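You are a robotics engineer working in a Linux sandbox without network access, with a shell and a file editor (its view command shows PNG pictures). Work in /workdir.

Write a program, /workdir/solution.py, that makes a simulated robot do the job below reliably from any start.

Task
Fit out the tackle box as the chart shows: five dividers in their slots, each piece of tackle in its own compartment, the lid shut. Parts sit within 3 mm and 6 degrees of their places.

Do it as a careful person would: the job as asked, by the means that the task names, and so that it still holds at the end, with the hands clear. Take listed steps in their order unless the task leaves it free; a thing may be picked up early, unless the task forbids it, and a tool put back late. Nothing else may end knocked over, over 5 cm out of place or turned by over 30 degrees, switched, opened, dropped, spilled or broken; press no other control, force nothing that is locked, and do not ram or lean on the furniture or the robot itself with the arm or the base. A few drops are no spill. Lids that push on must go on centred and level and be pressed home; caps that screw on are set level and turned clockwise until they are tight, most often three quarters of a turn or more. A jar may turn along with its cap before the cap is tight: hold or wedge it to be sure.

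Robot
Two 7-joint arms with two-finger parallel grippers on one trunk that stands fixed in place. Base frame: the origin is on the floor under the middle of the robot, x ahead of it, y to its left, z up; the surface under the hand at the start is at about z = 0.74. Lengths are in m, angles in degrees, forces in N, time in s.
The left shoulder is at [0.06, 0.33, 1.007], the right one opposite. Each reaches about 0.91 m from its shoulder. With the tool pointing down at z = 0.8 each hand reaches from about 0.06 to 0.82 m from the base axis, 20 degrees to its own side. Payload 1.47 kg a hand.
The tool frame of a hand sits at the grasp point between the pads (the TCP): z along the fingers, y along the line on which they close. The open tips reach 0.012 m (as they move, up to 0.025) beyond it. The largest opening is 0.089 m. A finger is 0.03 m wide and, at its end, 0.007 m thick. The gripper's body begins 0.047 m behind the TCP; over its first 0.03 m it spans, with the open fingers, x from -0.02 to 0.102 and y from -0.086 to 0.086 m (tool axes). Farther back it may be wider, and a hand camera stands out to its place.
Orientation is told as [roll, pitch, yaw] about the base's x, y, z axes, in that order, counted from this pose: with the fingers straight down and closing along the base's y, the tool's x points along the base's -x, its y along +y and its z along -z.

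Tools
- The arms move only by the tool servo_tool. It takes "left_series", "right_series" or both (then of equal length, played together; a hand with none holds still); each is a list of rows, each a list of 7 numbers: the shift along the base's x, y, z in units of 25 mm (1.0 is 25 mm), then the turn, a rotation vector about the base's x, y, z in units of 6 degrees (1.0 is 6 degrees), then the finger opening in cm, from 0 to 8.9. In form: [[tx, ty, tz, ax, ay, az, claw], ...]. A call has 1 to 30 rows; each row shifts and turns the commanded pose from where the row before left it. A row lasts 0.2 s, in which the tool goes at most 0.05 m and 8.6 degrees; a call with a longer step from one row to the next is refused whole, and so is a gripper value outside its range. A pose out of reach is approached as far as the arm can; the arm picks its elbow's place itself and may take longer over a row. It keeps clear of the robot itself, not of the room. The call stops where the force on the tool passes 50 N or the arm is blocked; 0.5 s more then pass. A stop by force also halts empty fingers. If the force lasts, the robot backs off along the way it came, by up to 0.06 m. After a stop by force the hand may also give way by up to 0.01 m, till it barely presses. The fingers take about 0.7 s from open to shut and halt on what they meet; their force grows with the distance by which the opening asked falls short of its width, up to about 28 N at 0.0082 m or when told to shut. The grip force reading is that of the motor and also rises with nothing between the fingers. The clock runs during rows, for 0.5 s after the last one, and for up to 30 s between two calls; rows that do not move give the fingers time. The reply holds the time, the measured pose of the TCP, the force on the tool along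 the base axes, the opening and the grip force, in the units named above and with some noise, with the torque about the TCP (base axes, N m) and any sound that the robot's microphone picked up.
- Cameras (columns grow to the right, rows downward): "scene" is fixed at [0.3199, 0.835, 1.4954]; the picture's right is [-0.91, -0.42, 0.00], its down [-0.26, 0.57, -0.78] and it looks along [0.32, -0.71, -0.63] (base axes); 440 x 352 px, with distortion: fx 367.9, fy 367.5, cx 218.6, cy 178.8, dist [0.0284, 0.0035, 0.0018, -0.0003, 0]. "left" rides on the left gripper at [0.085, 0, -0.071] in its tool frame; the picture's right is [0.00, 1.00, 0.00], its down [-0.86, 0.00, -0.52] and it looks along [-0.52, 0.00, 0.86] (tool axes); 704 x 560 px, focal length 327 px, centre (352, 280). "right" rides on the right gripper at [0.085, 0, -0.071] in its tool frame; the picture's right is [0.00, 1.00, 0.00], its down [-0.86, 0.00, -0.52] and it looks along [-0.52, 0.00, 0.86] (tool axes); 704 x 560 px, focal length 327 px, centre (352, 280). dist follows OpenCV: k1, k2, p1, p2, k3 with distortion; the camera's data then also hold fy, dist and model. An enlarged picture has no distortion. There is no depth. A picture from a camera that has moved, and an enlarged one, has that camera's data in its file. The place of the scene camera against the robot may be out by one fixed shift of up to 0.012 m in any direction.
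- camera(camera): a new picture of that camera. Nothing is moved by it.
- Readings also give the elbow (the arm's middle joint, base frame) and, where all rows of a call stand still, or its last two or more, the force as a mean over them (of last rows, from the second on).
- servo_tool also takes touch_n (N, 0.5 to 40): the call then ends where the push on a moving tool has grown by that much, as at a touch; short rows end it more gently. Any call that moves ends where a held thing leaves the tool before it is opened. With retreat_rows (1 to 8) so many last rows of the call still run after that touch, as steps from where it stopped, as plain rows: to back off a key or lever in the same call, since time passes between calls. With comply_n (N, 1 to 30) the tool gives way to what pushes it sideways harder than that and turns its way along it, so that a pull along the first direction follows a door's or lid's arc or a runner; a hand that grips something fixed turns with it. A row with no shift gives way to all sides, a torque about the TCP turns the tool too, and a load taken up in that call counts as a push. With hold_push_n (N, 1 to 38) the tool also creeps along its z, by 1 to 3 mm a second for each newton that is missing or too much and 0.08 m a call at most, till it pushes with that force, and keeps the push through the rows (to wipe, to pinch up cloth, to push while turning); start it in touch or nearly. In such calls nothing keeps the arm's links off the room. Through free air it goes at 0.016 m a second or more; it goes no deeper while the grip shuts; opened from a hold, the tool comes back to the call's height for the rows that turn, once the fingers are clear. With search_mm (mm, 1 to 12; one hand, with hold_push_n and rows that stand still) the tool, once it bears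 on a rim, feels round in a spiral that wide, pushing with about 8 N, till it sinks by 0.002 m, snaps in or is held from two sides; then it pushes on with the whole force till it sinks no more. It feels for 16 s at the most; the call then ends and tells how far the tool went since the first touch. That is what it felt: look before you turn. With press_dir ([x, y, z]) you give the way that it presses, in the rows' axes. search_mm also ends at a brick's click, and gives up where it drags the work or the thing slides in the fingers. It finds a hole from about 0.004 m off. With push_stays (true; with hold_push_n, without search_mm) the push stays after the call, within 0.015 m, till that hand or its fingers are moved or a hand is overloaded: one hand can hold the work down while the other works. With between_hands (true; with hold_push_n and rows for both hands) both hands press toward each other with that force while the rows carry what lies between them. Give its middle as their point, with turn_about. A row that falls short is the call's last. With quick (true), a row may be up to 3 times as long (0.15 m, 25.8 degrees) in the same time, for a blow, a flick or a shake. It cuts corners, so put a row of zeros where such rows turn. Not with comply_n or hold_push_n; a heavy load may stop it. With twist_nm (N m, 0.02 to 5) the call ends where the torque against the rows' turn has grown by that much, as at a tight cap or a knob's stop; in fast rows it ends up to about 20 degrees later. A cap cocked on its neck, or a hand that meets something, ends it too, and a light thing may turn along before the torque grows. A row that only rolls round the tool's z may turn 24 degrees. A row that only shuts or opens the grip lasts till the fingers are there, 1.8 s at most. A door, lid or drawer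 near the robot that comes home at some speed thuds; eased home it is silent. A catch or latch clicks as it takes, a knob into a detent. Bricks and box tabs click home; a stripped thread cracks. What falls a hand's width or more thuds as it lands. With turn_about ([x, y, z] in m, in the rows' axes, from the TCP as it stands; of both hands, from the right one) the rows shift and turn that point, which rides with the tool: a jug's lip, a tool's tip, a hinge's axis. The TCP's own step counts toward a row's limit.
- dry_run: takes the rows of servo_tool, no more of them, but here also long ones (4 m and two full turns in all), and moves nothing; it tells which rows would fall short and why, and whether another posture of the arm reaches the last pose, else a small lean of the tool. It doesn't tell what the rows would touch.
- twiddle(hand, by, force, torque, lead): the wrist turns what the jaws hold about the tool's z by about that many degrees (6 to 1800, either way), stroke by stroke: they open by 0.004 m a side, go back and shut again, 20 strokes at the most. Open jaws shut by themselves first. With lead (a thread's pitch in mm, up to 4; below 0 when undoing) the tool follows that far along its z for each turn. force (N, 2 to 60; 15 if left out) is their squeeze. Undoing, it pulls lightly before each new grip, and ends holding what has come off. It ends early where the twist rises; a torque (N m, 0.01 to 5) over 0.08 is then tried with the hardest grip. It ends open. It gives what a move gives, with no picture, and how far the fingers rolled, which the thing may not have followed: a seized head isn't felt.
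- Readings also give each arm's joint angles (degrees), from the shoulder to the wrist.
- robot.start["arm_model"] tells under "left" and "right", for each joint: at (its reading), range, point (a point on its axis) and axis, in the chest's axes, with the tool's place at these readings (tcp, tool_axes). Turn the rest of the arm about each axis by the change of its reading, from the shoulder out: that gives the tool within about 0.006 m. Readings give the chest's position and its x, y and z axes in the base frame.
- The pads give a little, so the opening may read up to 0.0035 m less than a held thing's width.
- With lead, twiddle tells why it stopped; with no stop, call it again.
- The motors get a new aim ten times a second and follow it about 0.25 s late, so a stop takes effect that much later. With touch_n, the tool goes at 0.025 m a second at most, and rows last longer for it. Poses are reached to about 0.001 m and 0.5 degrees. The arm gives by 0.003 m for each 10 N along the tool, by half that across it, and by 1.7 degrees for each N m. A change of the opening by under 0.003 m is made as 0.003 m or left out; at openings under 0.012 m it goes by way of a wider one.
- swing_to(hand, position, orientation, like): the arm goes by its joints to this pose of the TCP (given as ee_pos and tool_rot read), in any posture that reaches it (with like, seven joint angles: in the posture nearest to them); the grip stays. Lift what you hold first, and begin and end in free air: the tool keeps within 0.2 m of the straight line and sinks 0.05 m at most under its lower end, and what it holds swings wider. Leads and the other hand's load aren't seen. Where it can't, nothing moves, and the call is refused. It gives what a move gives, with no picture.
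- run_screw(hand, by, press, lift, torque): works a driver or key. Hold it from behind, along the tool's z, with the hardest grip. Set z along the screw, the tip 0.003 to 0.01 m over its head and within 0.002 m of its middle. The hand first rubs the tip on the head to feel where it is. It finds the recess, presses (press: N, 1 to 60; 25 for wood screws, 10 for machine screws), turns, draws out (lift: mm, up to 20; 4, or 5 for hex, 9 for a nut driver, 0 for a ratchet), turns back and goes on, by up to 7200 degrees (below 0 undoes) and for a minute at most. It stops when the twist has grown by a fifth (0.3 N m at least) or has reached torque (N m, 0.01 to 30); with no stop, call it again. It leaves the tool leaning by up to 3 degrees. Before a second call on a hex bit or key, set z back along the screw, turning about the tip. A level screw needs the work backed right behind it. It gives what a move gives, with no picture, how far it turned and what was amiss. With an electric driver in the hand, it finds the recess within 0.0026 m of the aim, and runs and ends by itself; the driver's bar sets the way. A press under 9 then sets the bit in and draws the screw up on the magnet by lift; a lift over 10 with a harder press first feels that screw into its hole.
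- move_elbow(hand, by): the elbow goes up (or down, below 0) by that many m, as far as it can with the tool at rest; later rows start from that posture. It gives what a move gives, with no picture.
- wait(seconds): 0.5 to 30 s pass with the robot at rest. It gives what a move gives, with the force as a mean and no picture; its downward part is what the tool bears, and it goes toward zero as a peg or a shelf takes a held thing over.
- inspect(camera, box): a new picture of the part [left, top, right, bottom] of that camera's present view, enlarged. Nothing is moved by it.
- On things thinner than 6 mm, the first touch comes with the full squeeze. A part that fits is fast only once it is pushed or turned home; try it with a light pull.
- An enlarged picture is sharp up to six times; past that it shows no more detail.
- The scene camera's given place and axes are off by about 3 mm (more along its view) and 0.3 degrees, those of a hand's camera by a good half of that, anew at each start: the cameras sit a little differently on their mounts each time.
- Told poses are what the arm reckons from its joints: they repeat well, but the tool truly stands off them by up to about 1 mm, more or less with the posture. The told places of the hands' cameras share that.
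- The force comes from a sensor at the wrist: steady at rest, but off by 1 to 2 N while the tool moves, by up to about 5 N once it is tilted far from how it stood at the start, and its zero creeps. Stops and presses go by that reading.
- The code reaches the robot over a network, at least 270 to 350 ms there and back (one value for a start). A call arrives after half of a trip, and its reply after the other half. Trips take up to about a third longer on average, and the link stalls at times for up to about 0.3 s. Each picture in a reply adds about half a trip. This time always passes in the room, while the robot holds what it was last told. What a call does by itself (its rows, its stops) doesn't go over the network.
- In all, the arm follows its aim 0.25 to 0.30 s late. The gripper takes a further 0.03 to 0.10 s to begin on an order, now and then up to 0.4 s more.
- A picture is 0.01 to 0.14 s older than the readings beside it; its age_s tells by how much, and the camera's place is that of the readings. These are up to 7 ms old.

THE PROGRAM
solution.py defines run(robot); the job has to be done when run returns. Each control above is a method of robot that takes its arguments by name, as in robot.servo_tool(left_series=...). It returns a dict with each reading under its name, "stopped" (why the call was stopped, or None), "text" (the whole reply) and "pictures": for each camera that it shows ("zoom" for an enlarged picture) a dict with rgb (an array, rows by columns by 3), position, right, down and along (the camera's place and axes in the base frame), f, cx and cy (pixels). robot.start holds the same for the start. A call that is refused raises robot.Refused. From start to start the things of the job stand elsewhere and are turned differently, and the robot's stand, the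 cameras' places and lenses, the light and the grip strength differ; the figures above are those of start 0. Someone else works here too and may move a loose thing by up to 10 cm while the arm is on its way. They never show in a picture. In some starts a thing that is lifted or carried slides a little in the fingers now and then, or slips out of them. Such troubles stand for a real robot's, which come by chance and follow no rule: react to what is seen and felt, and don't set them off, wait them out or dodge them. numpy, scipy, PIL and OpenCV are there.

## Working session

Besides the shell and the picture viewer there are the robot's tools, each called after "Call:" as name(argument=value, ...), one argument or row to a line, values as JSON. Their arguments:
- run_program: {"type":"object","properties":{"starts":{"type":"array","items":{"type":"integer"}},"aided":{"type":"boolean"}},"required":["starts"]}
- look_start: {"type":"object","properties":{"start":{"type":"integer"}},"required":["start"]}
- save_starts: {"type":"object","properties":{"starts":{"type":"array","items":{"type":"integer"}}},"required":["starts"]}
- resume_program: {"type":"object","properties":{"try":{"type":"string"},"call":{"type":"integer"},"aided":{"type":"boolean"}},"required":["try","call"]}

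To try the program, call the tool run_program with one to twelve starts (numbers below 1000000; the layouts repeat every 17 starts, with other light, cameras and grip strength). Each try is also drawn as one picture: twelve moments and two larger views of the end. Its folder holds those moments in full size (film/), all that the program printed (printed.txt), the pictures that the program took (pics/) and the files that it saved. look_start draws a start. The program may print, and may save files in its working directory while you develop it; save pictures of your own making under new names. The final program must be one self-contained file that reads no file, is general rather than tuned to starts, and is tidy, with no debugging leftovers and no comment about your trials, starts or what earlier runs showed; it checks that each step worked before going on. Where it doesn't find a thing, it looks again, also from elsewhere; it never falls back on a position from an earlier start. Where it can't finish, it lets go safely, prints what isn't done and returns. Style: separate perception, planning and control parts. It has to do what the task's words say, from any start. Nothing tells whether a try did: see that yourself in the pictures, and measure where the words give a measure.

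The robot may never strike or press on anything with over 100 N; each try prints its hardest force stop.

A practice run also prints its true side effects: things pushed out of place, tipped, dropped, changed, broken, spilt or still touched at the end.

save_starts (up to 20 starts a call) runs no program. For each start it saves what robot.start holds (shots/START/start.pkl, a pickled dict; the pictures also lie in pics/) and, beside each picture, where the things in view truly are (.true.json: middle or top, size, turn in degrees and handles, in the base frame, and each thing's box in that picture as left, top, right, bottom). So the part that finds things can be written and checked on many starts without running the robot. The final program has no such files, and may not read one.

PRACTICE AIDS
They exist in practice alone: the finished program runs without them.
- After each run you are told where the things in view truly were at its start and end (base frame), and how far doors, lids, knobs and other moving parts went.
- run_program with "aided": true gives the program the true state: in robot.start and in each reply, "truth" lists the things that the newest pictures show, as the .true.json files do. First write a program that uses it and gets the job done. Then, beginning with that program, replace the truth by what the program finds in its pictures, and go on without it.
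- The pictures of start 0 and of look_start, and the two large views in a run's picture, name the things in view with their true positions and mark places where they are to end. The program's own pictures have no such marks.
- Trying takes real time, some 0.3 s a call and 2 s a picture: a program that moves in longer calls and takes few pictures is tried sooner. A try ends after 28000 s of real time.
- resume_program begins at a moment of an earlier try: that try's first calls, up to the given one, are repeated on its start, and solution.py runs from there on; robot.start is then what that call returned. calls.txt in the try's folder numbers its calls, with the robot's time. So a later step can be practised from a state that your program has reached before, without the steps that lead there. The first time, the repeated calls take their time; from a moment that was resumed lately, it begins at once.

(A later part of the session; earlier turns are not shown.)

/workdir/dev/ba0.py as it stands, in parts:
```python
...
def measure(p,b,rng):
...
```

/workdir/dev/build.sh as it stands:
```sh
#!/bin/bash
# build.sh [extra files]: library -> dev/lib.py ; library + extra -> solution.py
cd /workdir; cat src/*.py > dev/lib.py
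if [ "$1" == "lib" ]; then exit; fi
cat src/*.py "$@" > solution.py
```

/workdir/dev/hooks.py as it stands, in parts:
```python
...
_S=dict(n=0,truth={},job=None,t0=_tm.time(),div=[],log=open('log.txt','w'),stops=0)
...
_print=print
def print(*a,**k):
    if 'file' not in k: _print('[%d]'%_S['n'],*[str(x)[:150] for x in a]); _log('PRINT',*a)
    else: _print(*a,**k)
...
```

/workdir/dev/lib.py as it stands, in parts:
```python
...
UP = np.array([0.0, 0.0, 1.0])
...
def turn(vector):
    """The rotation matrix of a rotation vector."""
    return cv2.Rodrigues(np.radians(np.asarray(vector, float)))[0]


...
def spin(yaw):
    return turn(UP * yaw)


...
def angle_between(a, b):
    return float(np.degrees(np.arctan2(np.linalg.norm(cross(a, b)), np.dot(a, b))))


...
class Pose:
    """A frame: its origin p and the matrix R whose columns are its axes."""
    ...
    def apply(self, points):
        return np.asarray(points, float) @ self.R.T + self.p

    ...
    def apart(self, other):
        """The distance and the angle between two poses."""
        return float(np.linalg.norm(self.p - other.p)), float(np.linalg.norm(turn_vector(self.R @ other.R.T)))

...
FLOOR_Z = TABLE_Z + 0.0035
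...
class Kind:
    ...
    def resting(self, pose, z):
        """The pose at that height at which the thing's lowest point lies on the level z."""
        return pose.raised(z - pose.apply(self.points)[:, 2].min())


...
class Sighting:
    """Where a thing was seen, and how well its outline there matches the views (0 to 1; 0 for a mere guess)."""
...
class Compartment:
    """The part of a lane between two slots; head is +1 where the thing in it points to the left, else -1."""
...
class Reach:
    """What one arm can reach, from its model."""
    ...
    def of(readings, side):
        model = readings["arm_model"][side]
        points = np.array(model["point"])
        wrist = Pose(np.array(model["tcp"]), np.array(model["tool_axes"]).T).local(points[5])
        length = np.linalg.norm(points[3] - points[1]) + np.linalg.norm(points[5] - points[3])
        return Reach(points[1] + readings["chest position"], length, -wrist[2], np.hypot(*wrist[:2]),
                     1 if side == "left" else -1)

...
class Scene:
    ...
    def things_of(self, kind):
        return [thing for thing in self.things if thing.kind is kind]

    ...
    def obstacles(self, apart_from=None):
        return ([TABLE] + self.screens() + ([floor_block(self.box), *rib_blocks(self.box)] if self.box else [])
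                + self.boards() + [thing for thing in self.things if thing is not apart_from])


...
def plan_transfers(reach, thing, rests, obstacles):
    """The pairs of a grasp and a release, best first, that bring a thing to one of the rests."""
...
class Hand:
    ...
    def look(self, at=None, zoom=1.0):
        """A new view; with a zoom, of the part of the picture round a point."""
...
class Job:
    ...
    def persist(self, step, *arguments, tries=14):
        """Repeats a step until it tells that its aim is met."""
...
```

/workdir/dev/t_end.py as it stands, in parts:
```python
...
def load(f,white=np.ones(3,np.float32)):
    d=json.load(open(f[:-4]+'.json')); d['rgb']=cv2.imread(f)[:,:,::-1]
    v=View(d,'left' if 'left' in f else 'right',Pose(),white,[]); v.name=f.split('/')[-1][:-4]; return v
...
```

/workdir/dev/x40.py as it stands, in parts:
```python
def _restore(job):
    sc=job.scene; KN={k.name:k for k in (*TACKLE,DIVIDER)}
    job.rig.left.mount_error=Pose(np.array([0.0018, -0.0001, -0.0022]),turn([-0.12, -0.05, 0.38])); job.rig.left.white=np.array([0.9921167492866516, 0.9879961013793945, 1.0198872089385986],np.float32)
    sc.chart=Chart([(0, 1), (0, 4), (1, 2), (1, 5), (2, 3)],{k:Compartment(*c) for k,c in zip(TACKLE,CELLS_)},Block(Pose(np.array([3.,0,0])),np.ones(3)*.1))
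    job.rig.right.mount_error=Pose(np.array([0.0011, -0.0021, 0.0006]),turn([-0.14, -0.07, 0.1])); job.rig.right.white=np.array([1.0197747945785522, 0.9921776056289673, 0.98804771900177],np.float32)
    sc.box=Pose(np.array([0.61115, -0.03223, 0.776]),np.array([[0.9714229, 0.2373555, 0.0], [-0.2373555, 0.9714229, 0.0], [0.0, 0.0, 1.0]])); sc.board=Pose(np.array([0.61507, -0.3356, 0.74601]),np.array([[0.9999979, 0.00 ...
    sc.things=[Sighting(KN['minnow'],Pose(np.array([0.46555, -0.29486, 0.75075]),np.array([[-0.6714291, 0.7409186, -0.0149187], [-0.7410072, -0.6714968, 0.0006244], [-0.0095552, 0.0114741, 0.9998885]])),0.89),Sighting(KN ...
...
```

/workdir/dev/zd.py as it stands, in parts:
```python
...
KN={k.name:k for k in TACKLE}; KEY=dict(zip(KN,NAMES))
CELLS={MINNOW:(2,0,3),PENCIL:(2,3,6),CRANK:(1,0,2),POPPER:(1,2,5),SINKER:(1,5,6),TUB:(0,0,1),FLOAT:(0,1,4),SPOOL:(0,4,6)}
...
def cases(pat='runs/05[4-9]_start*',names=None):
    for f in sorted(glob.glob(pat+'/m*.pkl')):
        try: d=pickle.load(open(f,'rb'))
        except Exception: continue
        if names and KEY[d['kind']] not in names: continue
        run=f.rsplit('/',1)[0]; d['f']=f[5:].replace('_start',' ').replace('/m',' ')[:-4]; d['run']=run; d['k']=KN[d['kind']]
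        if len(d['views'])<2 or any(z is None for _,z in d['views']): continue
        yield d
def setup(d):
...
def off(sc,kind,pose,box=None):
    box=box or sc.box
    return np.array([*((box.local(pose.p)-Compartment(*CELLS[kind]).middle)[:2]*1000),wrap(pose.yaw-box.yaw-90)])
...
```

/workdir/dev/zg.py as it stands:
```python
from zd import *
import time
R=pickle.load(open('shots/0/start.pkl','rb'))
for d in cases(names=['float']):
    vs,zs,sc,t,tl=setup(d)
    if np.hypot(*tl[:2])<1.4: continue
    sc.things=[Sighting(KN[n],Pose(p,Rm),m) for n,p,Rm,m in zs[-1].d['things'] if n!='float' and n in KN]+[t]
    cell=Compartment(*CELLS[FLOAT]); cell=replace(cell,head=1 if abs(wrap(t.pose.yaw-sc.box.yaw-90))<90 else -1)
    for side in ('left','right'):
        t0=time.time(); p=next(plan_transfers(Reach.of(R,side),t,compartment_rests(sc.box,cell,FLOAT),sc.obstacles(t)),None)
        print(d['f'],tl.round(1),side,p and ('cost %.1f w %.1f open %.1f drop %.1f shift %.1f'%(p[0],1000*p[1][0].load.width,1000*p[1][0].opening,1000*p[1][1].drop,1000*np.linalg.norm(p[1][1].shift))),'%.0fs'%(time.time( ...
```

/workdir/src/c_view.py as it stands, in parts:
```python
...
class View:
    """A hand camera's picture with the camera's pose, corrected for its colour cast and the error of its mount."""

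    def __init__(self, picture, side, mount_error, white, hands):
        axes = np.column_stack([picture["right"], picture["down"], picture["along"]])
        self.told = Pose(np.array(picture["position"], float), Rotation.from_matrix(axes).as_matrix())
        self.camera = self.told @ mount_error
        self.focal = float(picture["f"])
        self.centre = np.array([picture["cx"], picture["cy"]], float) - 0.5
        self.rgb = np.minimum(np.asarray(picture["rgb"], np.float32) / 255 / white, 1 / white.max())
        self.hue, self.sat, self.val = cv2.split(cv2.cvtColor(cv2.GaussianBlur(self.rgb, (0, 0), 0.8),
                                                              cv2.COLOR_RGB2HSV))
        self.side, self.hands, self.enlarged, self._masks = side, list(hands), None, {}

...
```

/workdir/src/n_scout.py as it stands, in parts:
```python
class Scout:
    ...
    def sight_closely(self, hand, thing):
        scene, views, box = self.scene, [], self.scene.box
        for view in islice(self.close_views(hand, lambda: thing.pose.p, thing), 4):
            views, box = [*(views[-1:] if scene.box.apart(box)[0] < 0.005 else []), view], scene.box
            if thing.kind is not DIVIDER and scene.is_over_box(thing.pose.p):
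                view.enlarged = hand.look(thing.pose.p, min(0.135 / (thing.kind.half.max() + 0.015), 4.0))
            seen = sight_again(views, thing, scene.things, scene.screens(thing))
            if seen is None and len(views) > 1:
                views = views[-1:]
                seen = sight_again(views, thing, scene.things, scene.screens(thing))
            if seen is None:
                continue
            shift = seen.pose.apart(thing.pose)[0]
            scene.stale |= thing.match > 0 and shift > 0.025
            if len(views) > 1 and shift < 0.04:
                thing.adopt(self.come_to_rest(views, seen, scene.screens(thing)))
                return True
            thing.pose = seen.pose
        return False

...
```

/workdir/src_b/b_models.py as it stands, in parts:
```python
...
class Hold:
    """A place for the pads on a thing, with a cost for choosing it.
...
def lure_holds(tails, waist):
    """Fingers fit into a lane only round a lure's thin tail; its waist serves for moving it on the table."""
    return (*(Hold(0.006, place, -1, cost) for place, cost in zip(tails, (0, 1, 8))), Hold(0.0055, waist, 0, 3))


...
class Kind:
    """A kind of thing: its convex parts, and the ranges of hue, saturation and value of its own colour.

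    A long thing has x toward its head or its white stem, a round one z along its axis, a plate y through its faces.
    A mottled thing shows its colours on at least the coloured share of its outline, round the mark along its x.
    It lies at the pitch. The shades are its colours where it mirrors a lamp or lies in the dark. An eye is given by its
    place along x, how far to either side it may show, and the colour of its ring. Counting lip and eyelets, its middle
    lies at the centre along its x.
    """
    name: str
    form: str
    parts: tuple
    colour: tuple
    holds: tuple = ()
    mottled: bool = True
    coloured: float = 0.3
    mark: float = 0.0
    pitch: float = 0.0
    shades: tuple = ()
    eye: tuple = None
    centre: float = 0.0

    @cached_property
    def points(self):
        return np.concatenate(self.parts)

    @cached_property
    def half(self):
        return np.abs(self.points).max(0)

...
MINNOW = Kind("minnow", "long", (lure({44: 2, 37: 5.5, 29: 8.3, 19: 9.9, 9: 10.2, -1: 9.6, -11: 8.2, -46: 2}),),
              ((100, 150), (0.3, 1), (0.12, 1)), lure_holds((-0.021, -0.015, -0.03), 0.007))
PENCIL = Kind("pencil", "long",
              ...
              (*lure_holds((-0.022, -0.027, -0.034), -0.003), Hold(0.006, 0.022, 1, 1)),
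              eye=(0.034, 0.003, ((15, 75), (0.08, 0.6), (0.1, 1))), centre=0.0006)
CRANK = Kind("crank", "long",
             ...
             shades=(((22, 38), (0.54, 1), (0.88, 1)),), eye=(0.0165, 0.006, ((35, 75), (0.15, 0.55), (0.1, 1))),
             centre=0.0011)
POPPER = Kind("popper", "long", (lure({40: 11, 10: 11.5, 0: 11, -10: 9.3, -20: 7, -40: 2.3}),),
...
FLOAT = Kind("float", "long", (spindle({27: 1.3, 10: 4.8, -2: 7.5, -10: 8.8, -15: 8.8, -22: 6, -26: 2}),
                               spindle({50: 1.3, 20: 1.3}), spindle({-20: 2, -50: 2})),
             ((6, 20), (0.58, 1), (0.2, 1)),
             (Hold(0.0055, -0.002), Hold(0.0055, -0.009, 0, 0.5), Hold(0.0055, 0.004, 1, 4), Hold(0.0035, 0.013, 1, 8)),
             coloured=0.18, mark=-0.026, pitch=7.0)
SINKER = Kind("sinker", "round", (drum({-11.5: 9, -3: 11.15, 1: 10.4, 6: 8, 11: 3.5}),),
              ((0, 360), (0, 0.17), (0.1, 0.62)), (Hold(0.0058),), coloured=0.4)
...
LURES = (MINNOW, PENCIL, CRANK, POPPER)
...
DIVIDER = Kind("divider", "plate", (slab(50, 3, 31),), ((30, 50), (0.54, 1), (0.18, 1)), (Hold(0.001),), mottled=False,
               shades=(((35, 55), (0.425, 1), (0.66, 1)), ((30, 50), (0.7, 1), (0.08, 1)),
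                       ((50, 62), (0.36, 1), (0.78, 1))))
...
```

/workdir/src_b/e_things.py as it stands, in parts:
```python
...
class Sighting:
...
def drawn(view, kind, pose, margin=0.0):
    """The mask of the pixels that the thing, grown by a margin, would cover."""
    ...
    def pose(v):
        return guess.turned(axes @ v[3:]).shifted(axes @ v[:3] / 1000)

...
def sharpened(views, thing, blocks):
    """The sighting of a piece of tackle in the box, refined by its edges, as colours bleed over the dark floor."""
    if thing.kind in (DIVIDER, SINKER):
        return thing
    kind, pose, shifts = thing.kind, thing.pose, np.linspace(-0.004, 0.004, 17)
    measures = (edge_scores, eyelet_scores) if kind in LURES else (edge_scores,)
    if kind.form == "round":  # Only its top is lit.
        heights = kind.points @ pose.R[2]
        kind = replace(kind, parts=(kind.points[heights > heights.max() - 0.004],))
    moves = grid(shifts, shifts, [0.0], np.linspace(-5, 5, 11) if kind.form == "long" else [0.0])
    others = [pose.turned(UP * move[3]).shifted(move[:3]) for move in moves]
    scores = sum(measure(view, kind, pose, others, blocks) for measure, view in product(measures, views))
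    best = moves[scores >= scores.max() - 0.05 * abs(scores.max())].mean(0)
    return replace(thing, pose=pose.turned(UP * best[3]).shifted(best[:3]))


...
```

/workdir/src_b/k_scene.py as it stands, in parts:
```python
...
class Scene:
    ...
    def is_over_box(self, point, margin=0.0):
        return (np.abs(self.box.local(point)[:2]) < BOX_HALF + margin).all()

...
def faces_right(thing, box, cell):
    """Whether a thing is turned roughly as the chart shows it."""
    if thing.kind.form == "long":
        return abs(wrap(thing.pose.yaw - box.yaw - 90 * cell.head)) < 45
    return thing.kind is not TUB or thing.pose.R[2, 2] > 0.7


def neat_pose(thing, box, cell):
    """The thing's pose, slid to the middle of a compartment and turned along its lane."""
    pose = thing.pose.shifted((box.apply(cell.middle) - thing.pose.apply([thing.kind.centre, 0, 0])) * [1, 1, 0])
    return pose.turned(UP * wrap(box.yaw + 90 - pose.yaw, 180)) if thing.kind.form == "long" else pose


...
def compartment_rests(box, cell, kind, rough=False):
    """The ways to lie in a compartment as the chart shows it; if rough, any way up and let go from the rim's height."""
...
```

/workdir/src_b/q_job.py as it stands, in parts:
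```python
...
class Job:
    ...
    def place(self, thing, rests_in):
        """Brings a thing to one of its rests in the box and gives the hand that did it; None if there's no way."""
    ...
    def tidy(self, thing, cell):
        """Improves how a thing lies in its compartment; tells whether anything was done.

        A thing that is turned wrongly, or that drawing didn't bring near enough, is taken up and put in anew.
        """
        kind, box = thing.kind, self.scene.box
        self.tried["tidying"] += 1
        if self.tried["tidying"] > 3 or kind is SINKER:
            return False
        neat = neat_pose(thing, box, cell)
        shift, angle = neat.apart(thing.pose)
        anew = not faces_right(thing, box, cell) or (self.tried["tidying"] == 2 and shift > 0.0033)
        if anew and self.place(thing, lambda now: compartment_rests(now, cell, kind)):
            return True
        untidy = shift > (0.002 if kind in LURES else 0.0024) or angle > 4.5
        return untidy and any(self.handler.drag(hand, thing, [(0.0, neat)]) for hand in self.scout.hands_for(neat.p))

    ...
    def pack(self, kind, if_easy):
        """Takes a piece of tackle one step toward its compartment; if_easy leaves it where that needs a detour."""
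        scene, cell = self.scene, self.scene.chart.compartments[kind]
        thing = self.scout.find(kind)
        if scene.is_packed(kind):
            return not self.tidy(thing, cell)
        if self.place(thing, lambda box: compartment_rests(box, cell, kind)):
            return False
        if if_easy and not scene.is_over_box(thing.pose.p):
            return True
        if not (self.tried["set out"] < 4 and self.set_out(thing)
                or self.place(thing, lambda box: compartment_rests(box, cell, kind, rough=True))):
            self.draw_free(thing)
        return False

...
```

```bash
cd /workdir; python3 - <<'E'
def sub(f,a,b):
    s=open(f).read(); assert s.count(a)==1,(f,a,s.count(a)); open(f,'w').write(s.replace(a,b))
sub('src/n_scout.py','''            if thing.kind is not DIVIDER and scene.is_over_box(thing.pose.p):
                view.enlarged = hand.look(thing.pose.p, min(0.135 / (thing.kind.half.max() + 0.015), 4.0))
''','')
sub('src/n_scout.py','''                continue
            shift = seen.pose.apart(thing.pose)[0]
''','''                continue
            if scene.is_over_box(seen.pose.p) and seen.kind not in (DIVIDER, SINKER):
                view.enlarged = hand.look(seen.pose.p, min(0.135 / (seen.kind.half.max() + 0.015), 4.0))
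            shift = seen.pose.apart(thing.pose)[0]
''')
sub('src/e_things.py','''    scores = sum(measure(view, kind, pose, others, blocks) for measure, view in product(measures, views))
''','''    scores = sum(measure(view.enlarged or view, kind, pose, others, blocks) for measure in measures for view in views)
''')
sub('src/c_view.py','''    """A hand camera's picture with the camera's pose, corrected for its colour cast and the error of its mount."""
''','''    """A hand camera's picture with the camera's pose, corrected for its colour cast and the error of its mount.

    It may come with an enlarged view of the thing that it was taken of.
    """
''')
sub('src/b_models.py','''    lies at the centre along its x.
''','''    lies at the centre in its x and y.
''')
sub('src/b_models.py','centre: float = 0.0','centre: tuple = (0.0, 0.0)')
sub('src/b_models.py','''lure_holds((-0.021, -0.015, -0.03), 0.007))''','''lure_holds((-0.021, -0.015, -0.03), 0.007), centre=(0.0004, 0.0008))''')
sub('src/b_models.py','centre=0.0006)','centre=(0.0009, 0.0))')
sub('src/b_models.py','centre=0.0011)','centre=(0.0014, 0.0))')
sub('src/b_models.py','''             (Hold(0.0055, -0.002), Hold(0.0055, -0.009, 0, 0.5), Hold(0.0055, 0.004, 1, 4), Hold(0.0035, 0.013, 1, 8)),
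''','''             (Hold(0.0055, -0.002), Hold(0.0055, -0.009, 0, 0.5), Hold(0.0055, 0.004, 1, 4), Hold(0.0035, 0.013, 1, 8),
              Hold(0.003, 0.016, 1, 12), Hold(0.0026, 0.019, 1, 14), Hold(0.0022, 0.022, 1, 16)),
''')
sub('src/k_scene.py','thing.pose.apply([thing.kind.centre, 0, 0])','thing.pose.apply([*thing.kind.centre, 0])')
sub('src/q_job.py','''        A thing that is turned wrongly, or that drawing didn't bring near enough, is taken up and put in anew.
        """
        kind, box = thing.kind, self.scene.box
        self.tried["tidying"] += 1
        if self.tried["tidying"] > 3 or kind is SINKER:
            return False
        neat = neat_pose(thing, box, cell)
        shift, angle = neat.apart(thing.pose)
        anew = not faces_right(thing, box, cell) or (self.tried["tidying"] == 2 and shift > 0.0033)
        if anew and self.place(thing, lambda now: compartment_rests(now, cell, kind)):
            return True
        untidy = shift > (0.002 if kind in LURES else 0.0024) or angle > 4.5
        return untidy''','''        A thing is taken up and put in anew if it is turned wrongly, if drawing didn't bring it near enough, or if it is
        the float, which only rolls when it is drawn.
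        """
        kind, box = thing.kind, self.scene.box
        self.tried["tidying"] += 1
        turn_number = self.tried["tidying"]
        if turn_number > 5 or kind is SINKER:
            return False
        neat = neat_pose(thing, box, cell)
        shift, angle = neat.apart(thing.pose)
        untidy = shift > (0.0018 if turn_number < 3 and kind is not FLOAT else 0.0022) or angle > 4
        anew = not faces_right(thing, box, cell) or (untidy if kind is FLOAT else turn_number == 3 and shift > 0.0033)
        if anew and self.place(thing, lambda now: compartment_rests(now, cell, kind)):
            return True
        return untidy''')
sub('src/q_job.py','''            return not self.tidy(thing, cell)
''','''            tidied = self.tidy(thing, cell)
            thing.views = ()
            return not tidied
''')
E
dev/build.sh lib; python3 dev/zg.py; awk 'length>120' src/*.py
```

```text
054 425 504 [-12.5   6.9 -12.1 151. ] left None 1s
054 425 504 [-12.5   6.9 -12.1 151. ] right None 1s
054 425 520 [-4.4  5.3  0.9 90. ] left None 1s
054 425 520 [-4.4  5.3  0.9 90. ] right None 1s
054 425 536 [-4.4  5.3 -0.1 90. ] left None 1s
054 425 536 [-4.4  5.3 -0.1 90. ] right None 1s
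054 425 552 [ 2.7  2.7 -4.1 54. ] left None 1s
054 425 552 [ 2.7  2.7 -4.1 54. ] right None 1s
054 426 369 [-3.  -0.2 -1.9 19. ] left cost 20.9 w 5.8 open 12.8 drop 0.0 shift 0.0 1s
054 426 369 [-3.  -0.2 -1.9 19. ] right cost 20.9 w 5.8 open 12.8 drop 0.0 shift 0.0 1s
054 426 385 [-3.  -0.2 -0.9 19. ] left cost 20.9 w 5.8 open 12.8 drop 0.0 shift 0.0 1s
054 426 385 [-3.  -0.2 -0.9 19. ] right cost 20.9 w 5.8 open 12.8 drop 0.0 shift 0.0 1s
054 426 401 [-4.  -0.2  0.1 19. ] left cost 20.9 w 5.8 open 12.8 drop 0.0 shift 0.0 1s
054 426 401 [-4.  -0.2  0.1 19. ] right cost 20.9 w 5.8 open 12.8 drop 0.0 shift 0.0 1s
054 426 418 [-4.   0.8  1.1 19. ] left cost 24.8 w 5.8 open 10.3 drop 0.0 shift 0.0 1s
054 426 418 [-4.   0.8  1.1 19. ] right cost 24.8 w 5.8 open 10.3 drop 0.0 shift 0.0 1s
054 427 434 [-0.6 -1.4 -0.3 19. ] left cost 19.0 w 8.3 open 12.8 drop 0.0 shift 0.0 1s
054 427 434 [-0.6 -1.4 -0.3 19. ] right cost 19.0 w 8.3 open 12.8 drop 0.0 shift 0.0 1s
```

```bash
cd /workdir; cat > dev/zh.py <<'E'
from zd import *
R=pickle.load(open('shots/0/start.pkl','rb'))
d=[d for d in cases('runs/054_start425',['float'])][1]
vs,zs,sc,t,tl=setup(d); cell=replace(Compartment(*CELLS[FLOAT]),head=1); print(off(sc,FLOAT,t.pose))
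sc.things=[Sighting(KN[n],Pose(p,Rm),m) for n,p,Rm,m in zs[-1].d['things'] if n!='float' and n in KN]
for x in (0,2,3,4,5,6):
    row=[]
    for y in (-5,-3,0,3,5):
        t=Sighting(FLOAT,FLOAT.resting(sc.box@Pose(cell.middle+[x/1000,y/1000,0],spin(90)@turn([0,7,0])),FLOOR_Z),0.8)
        p=next(plan_transfers(Reach.of(R,'right'),t,compartment_rests(sc.box,cell,FLOAT),sc.obstacles(t)),None)
        row.append('%-22s'%(p and ('c%.0f w%.1f o%.1f s%.1f l%.0f'%(p[0],1000*p[1][0].load.width,1000*p[1][0].opening,1000*np.linalg.norm(p[1][1].shift),angle_between(p[1][0].tool.R[:,2],-UP)))))
    print(x,*row)
E
python3 dev/zh.py
```

```text
[-5.83913995  5.31423889  1.29195506]
0 c19 w8.3 o12.8 s0.0 l0 c19 w8.3 o12.8 s0.0 l0 c19 w8.3 o12.8 s0.0 l0 c16 w7.1 o19.1 s0.0 l0 c15 w8.3 o15.3 s0.0 l0
2 c23 w7.1 o11.6 s0.0 l0 c23 w7.1 o11.6 s0.0 l0 c21 w5.8 o12.8 s0.0 l0 c19 w7.1 o14.1 s0.0 l0 c19 w7.1 o14.1 s0.0 l0
3 c27 w4.5 o9.0 s0.0 l0  c23 w4.5 o11.5 s0.0 l0 c21 w5.8 o12.8 s0.0 l0 c19 w7.1 o14.1 s0.0 l0 c19 w8.3 o12.8 s0.0 l0
4 None                   c23 w4.5 o11.5 s0.0 l0 c23 w4.5 o11.5 s0.0 l0 c23 w7.1 o11.6 s0.0 l0 c19 w8.3 o12.8 s0.0 l0
5 None                   c27 w4.5 o9.0 s0.0 l0  c25 w5.8 o10.3 s0.0 l0 c23 w7.1 o11.6 s0.0 l0 c23 w7.1 o11.6 s0.0 l0
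6 None                   c27 w4.5 o9.0 s0.0 l0  c27 w4.5 o9.0 s0.0 l0  None                   None                  
```

```bash
cd /workdir; ls runs/054_start426/v36*.pkl; mk(){ python3 dev/mkres.py $1 $2 > $3; cat >> $3 <<E
def _main(job):
    _restore(job); _S['keep']=False
    for t in job.scene.things_of($4): t.match=0.0
    _print(job.persist(job.pack,$4,False))
    _print(''.join(l[:130]+'\n' for l in open('log.txt').read().split('\n') if 'reply' not in l and 'dry' not in l and 'grip' not in l and 'lifted' not in l)[-2500:])
E
}; mk 054_start426 364 dev/x42.py FLOAT; mk 054_start425 499 dev/x43.py FLOAT; dev/build.sh dev/hooks.py dev/x42.py; python3 -c "import solution"
```

```text
runs/054_start426/v364.pkl
runs/054_start426/v365.pkl
runs/054_start426/v368.pkl
runs/054_start426/v369.pkl
```

Call:
resume_program(
  try="054_start426",
  call=361,
  aided=true,
)

```text
start 426: the program ran to its end; ended at 807 s after 39 calls; force stops 0; side effects: none; picture: runs/055_start426/film.png
truly, at the start (base frame, m): tackle box middle [0.592, -0.021, 0.758], turned -90.0 degrees; yellow divider middle [0.565, 0.3, 0.767], turned -90.0 degrees; yellow divider middle [0.565, 0.26, 0.767], turned -90.0 degrees; yellow divider middle [0.565, 0.22, 0.767], turned -90.0 degrees; yellow divider middle [0.565, 0.18, 0.767], turned -90.0 degrees; yellow divider middle [0.565, 0.14, 0.767], turned -90.0 degrees; green minnow lure middle [0.432, -0.373, 0.748], turned -76.0 degrees; pink pencil lure middle [0.54, -0.285, 0.76], turned -90.0 degrees; orange crank lure middle [0.53, -0.404, 0.76], turned -90.0 degrees; red popper lure middle [0.522, -0.494, 0.748], turned 38.0 degrees; bell sinker middle [0.583, -0.405, 0.763], turned -90.0 degrees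; purple bead tub middle [0.405, -0.122, 0.751], turned -123.0 degrees; white float middle [0.703, -0.292, 0.749], turned -170.0 degrees; blue leader spool middle [0.68, -0.417, 0.758], turned 121.0 degrees; tackle box lid middle [0.727, -0.021, 0.847], turned to 125.0 degrees (shut 0.0, open 125.0); divider board middle [0.565, 0.22, 0.75], turned -90.0 degrees
truly, at the end (base frame, m): tackle box middle [0.587, -0.019, 0.758], turned -90.0 degrees; yellow divider middle [0.533, 0.057, 0.759], turned -90.0 degrees; yellow divider middle [0.587, 0.019, 0.759], turned -90.0 degrees; yellow divider middle [0.641, -0.019, 0.759], turned 91.0 degrees; yellow divider middle [0.533, -0.056, 0.759], turned -90.0 degrees; yellow divider middle [0.587, -0.094, 0.759], turned -90.0 degrees; green minnow lure middle [0.432, -0.373, 0.748], turned -76.0 degrees; pink pencil lure middle [0.641, -0.076, 0.752], turned -90.0 degrees; orange crank lure middle [0.587, 0.057, 0.752], turned -88.0 degrees; red popper lure middle [0.587, -0.036, 0.752], turned -91.0 degrees; bell sinker middle [0.587, -0.114, 0.755], turned 171.0 degrees; purple bead tub middle [0.531, 0.076, 0.755], turned 80.0 degrees; white float middle [0.532, 0.001, 0.752], turned -90.0 degrees; blue leader spool middle [0.68, -0.417, 0.758], turned 121.0 degrees; tackle board middle [0.565, -0.335, 0.75], turned -90.0 degrees; divider board middle [0.565, 0.223, 0.75], turned -91.0 degrees
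truly, parts that move: tackle box lid turns from 0 (shut) to 125 (open) degrees: 125 at the start, 125 to 125 on the way, 125 at the end
True
[10 751s] inspect True float m0.75 err 0,-0,-1 yaw -1 tilt 7/19 OFF -3,-0 y-2 [5, 9]
[11 751s] choose float 2s right 532,33,771 y-93 l0 open 13/5.8 -> 534,34,771 y-91 l0 drop 0 shift 0
[13 759s] confirm True m0.77 err 0,-0,-1 yaw -1 tilt 7/19
[18 771s] picked gap 0.0076
[22 772s] in_hand True err 0,-1,-1 yaw -0 tilt 7/19 moved 0.0mm 0.0deg gap 0.0076
[23 777s] let go 533,34,770 y-91 l0 drop -0 F [-0.1, 0.2, 0.4]
[33 788s] inspect True float m0.79 err 1,-1,-1 yaw -1 tilt 7/19 OFF 0,0 y0 [28, 32]


END min -209,-411,-3 y14 t0 | pen 0,0,1 y0 t0 | cra 0,-0,1 y2 t0 | pop 0,2,1 y-1 t0 | sin 0,-0,0 t0 | bea -2,0,1 t0 | flo -1,1,0 y0 t19 lid [125.0]
[39] Not done: the minnow; the leader spool; the lid.
calls 39 t 806.5 real 252
```

```bash
cd /workdir; dev/build.sh dev/hooks.py dev/x43.py; python3 -c "import solution"
```

```text
(no output)
```

Call:
resume_program(
  try="054_start425",
  call=496,
  aided=true,
)

```text
start 425: the program ran to its end; ended at 1215 s after 72 calls; force stops 0; side effects: none; picture: runs/056_start425/film.png
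truly, at the start (base frame, m): tackle box middle [0.63, 0.005, 0.758], turned -94.0 degrees; yellow divider middle [0.643, 0.327, 0.767], turned -82.0 degrees; yellow divider middle [0.648, 0.287, 0.767], turned -82.0 degrees; yellow divider middle [0.654, 0.248, 0.767], turned -82.0 degrees; yellow divider middle [0.659, 0.208, 0.767], turned -82.0 degrees; yellow divider middle [0.665, 0.169, 0.767], turned -82.0 degrees; green minnow lure middle [0.466, -0.227, 0.749], turned -89.0 degrees; pink pencil lure middle [0.59, -0.235, 0.76], turned -90.0 degrees; orange crank lure middle [0.58, -0.354, 0.76], turned -90.0 degrees; red popper lure middle [0.588, -0.42, 0.748], turned -178.0 degrees; bell sinker middle [0.633, -0.355, 0.763], turned -90.0 degrees; purple bead tub middle [0.515, -0.374, 0.763], turned 89.0 degrees; white float middle [0.76, -0.193, 0.748], turned 115.0 degrees; blue leader spool middle [0.687, -0.174, 0.76], turned 151.0 degrees; tackle board middle [0.615, -0.285, 0.75], turned -90.0 degrees; divider board middle [0.654, 0.248, 0.75], turned -82.0 degrees
truly, at the end (base frame, m): tackle box middle [0.626, 0.005, 0.758], turned -93.0 degrees; yellow divider middle [0.576, 0.083, 0.759], turned -93.0 degrees; yellow divider middle [0.628, 0.043, 0.759], turned -93.0 degrees; yellow divider middle [0.68, 0.002, 0.759], turned 87.0 degrees; yellow divider middle [0.57, -0.03, 0.759], turned -93.0 degrees; yellow divider middle [0.622, -0.071, 0.759], turned 87.0 degrees; green minnow lure middle [0.684, 0.059, 0.753], turned -95.0 degrees; pink pencil lure middle [0.677, -0.055, 0.752], turned -94.0 degrees; orange crank lure middle [0.629, 0.082, 0.752], turned -92.0 degrees; red popper lure middle [0.625, -0.012, 0.752], turned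 -94.0 degrees; purple bead tub middle [0.576, 0.103, 0.755], turned -30.0 degrees; white float middle [0.573, 0.027, 0.752], turned -92.0 degrees; blue leader spool middle [0.687, -0.174, 0.76], turned 151.0 degrees; tackle board middle [0.615, -0.285, 0.75], turned -90.0 degrees; divider board middle [0.654, 0.248, 0.75], turned -82.0 degrees
truly, parts that move: tackle box lid turns from 0 (shut) to 125 (open) degrees: 125 at the start, 125 to 125 on the way, 125 at the end
[18] drag float True 1 572,14,838 y87 l0 7s
[35] drag float True 1 572,14,838 y-93 l0 6s
True
[10 1097s] inspect True float m0.74 err -1,1,-2 yaw 3 tilt 7/18 OFF 2,7 y-6 [5, 9]
[10 1097s] choose float 2s None
[18 1118s] PRINT drag float True 1 572,14,838 y87 l0 7s
[27 1131s] inspect True float m0.78 err 0,0,-1 yaw 0 tilt 7/19 OFF 2,5 y-5 [21, 26]
[27 1131s] choose float 2s None
[35 1151s] PRINT drag float True 1 572,14,838 y-93 l0 6s
[43 1159s] inspect True float m0.79 err -1,0,-1 yaw -0 tilt 7/19 OFF -0,6 y-1 [38, 42]
[44 1159s] choose float 2s right 575,60,771 y-94 l0 open 15/8.3 -> 575,54,771 y-93 l0 drop 0 shift 0
[46 1167s] confirm True m0.81 err -1,-0,-1 yaw -0 tilt 7/19
[51 1178s] picked gap 0.0104
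[55 1179s] in_hand True err 0,-0,-1 yaw -1 tilt 7/20 moved 0.0mm 0.0deg gap 0.0104
[56 1184s] let go 574,54,771 y-93 l0 drop -0 F [0.1, 0.1, -0.3]
[66 1196s] inspect True float m0.75 err -1,-0,-1 yaw 0 tilt 7/19 OFF -1,-0 y1 [61, 65]


END min 1,-0,2 y-2 t134 | pen 0,0,1 y-1 t0 | cra -1,1,1 y1 t0 | pop -0,2,1 y-1 t0 | sin -0,1,0 t0 | bea -1,0,1 t0 | flo -0,0,0 y1 t19 | lea 124,-99,9 t0 lid [125.0]
[72] Not done: the leader spool; the lid.
calls 72 t 1214.9 real 356
```

```bash
cd /workdir; rm -f runs/04*_start*/v*.pkl; cat > dev/x44.py <<'E'

_S['keep']=False
_v0=_verdict
def _verdict(job):
    import resource; _print('rss',resource.getrusage(resource.RUSAGE_SELF).ru_maxrss//1024)
    for cam in ('left',):
        pass
    _v0(job)
E
dev/build.sh dev/hooks.py dev/x44.py; python3 -c "import solution"
```

```text
(no output)
```

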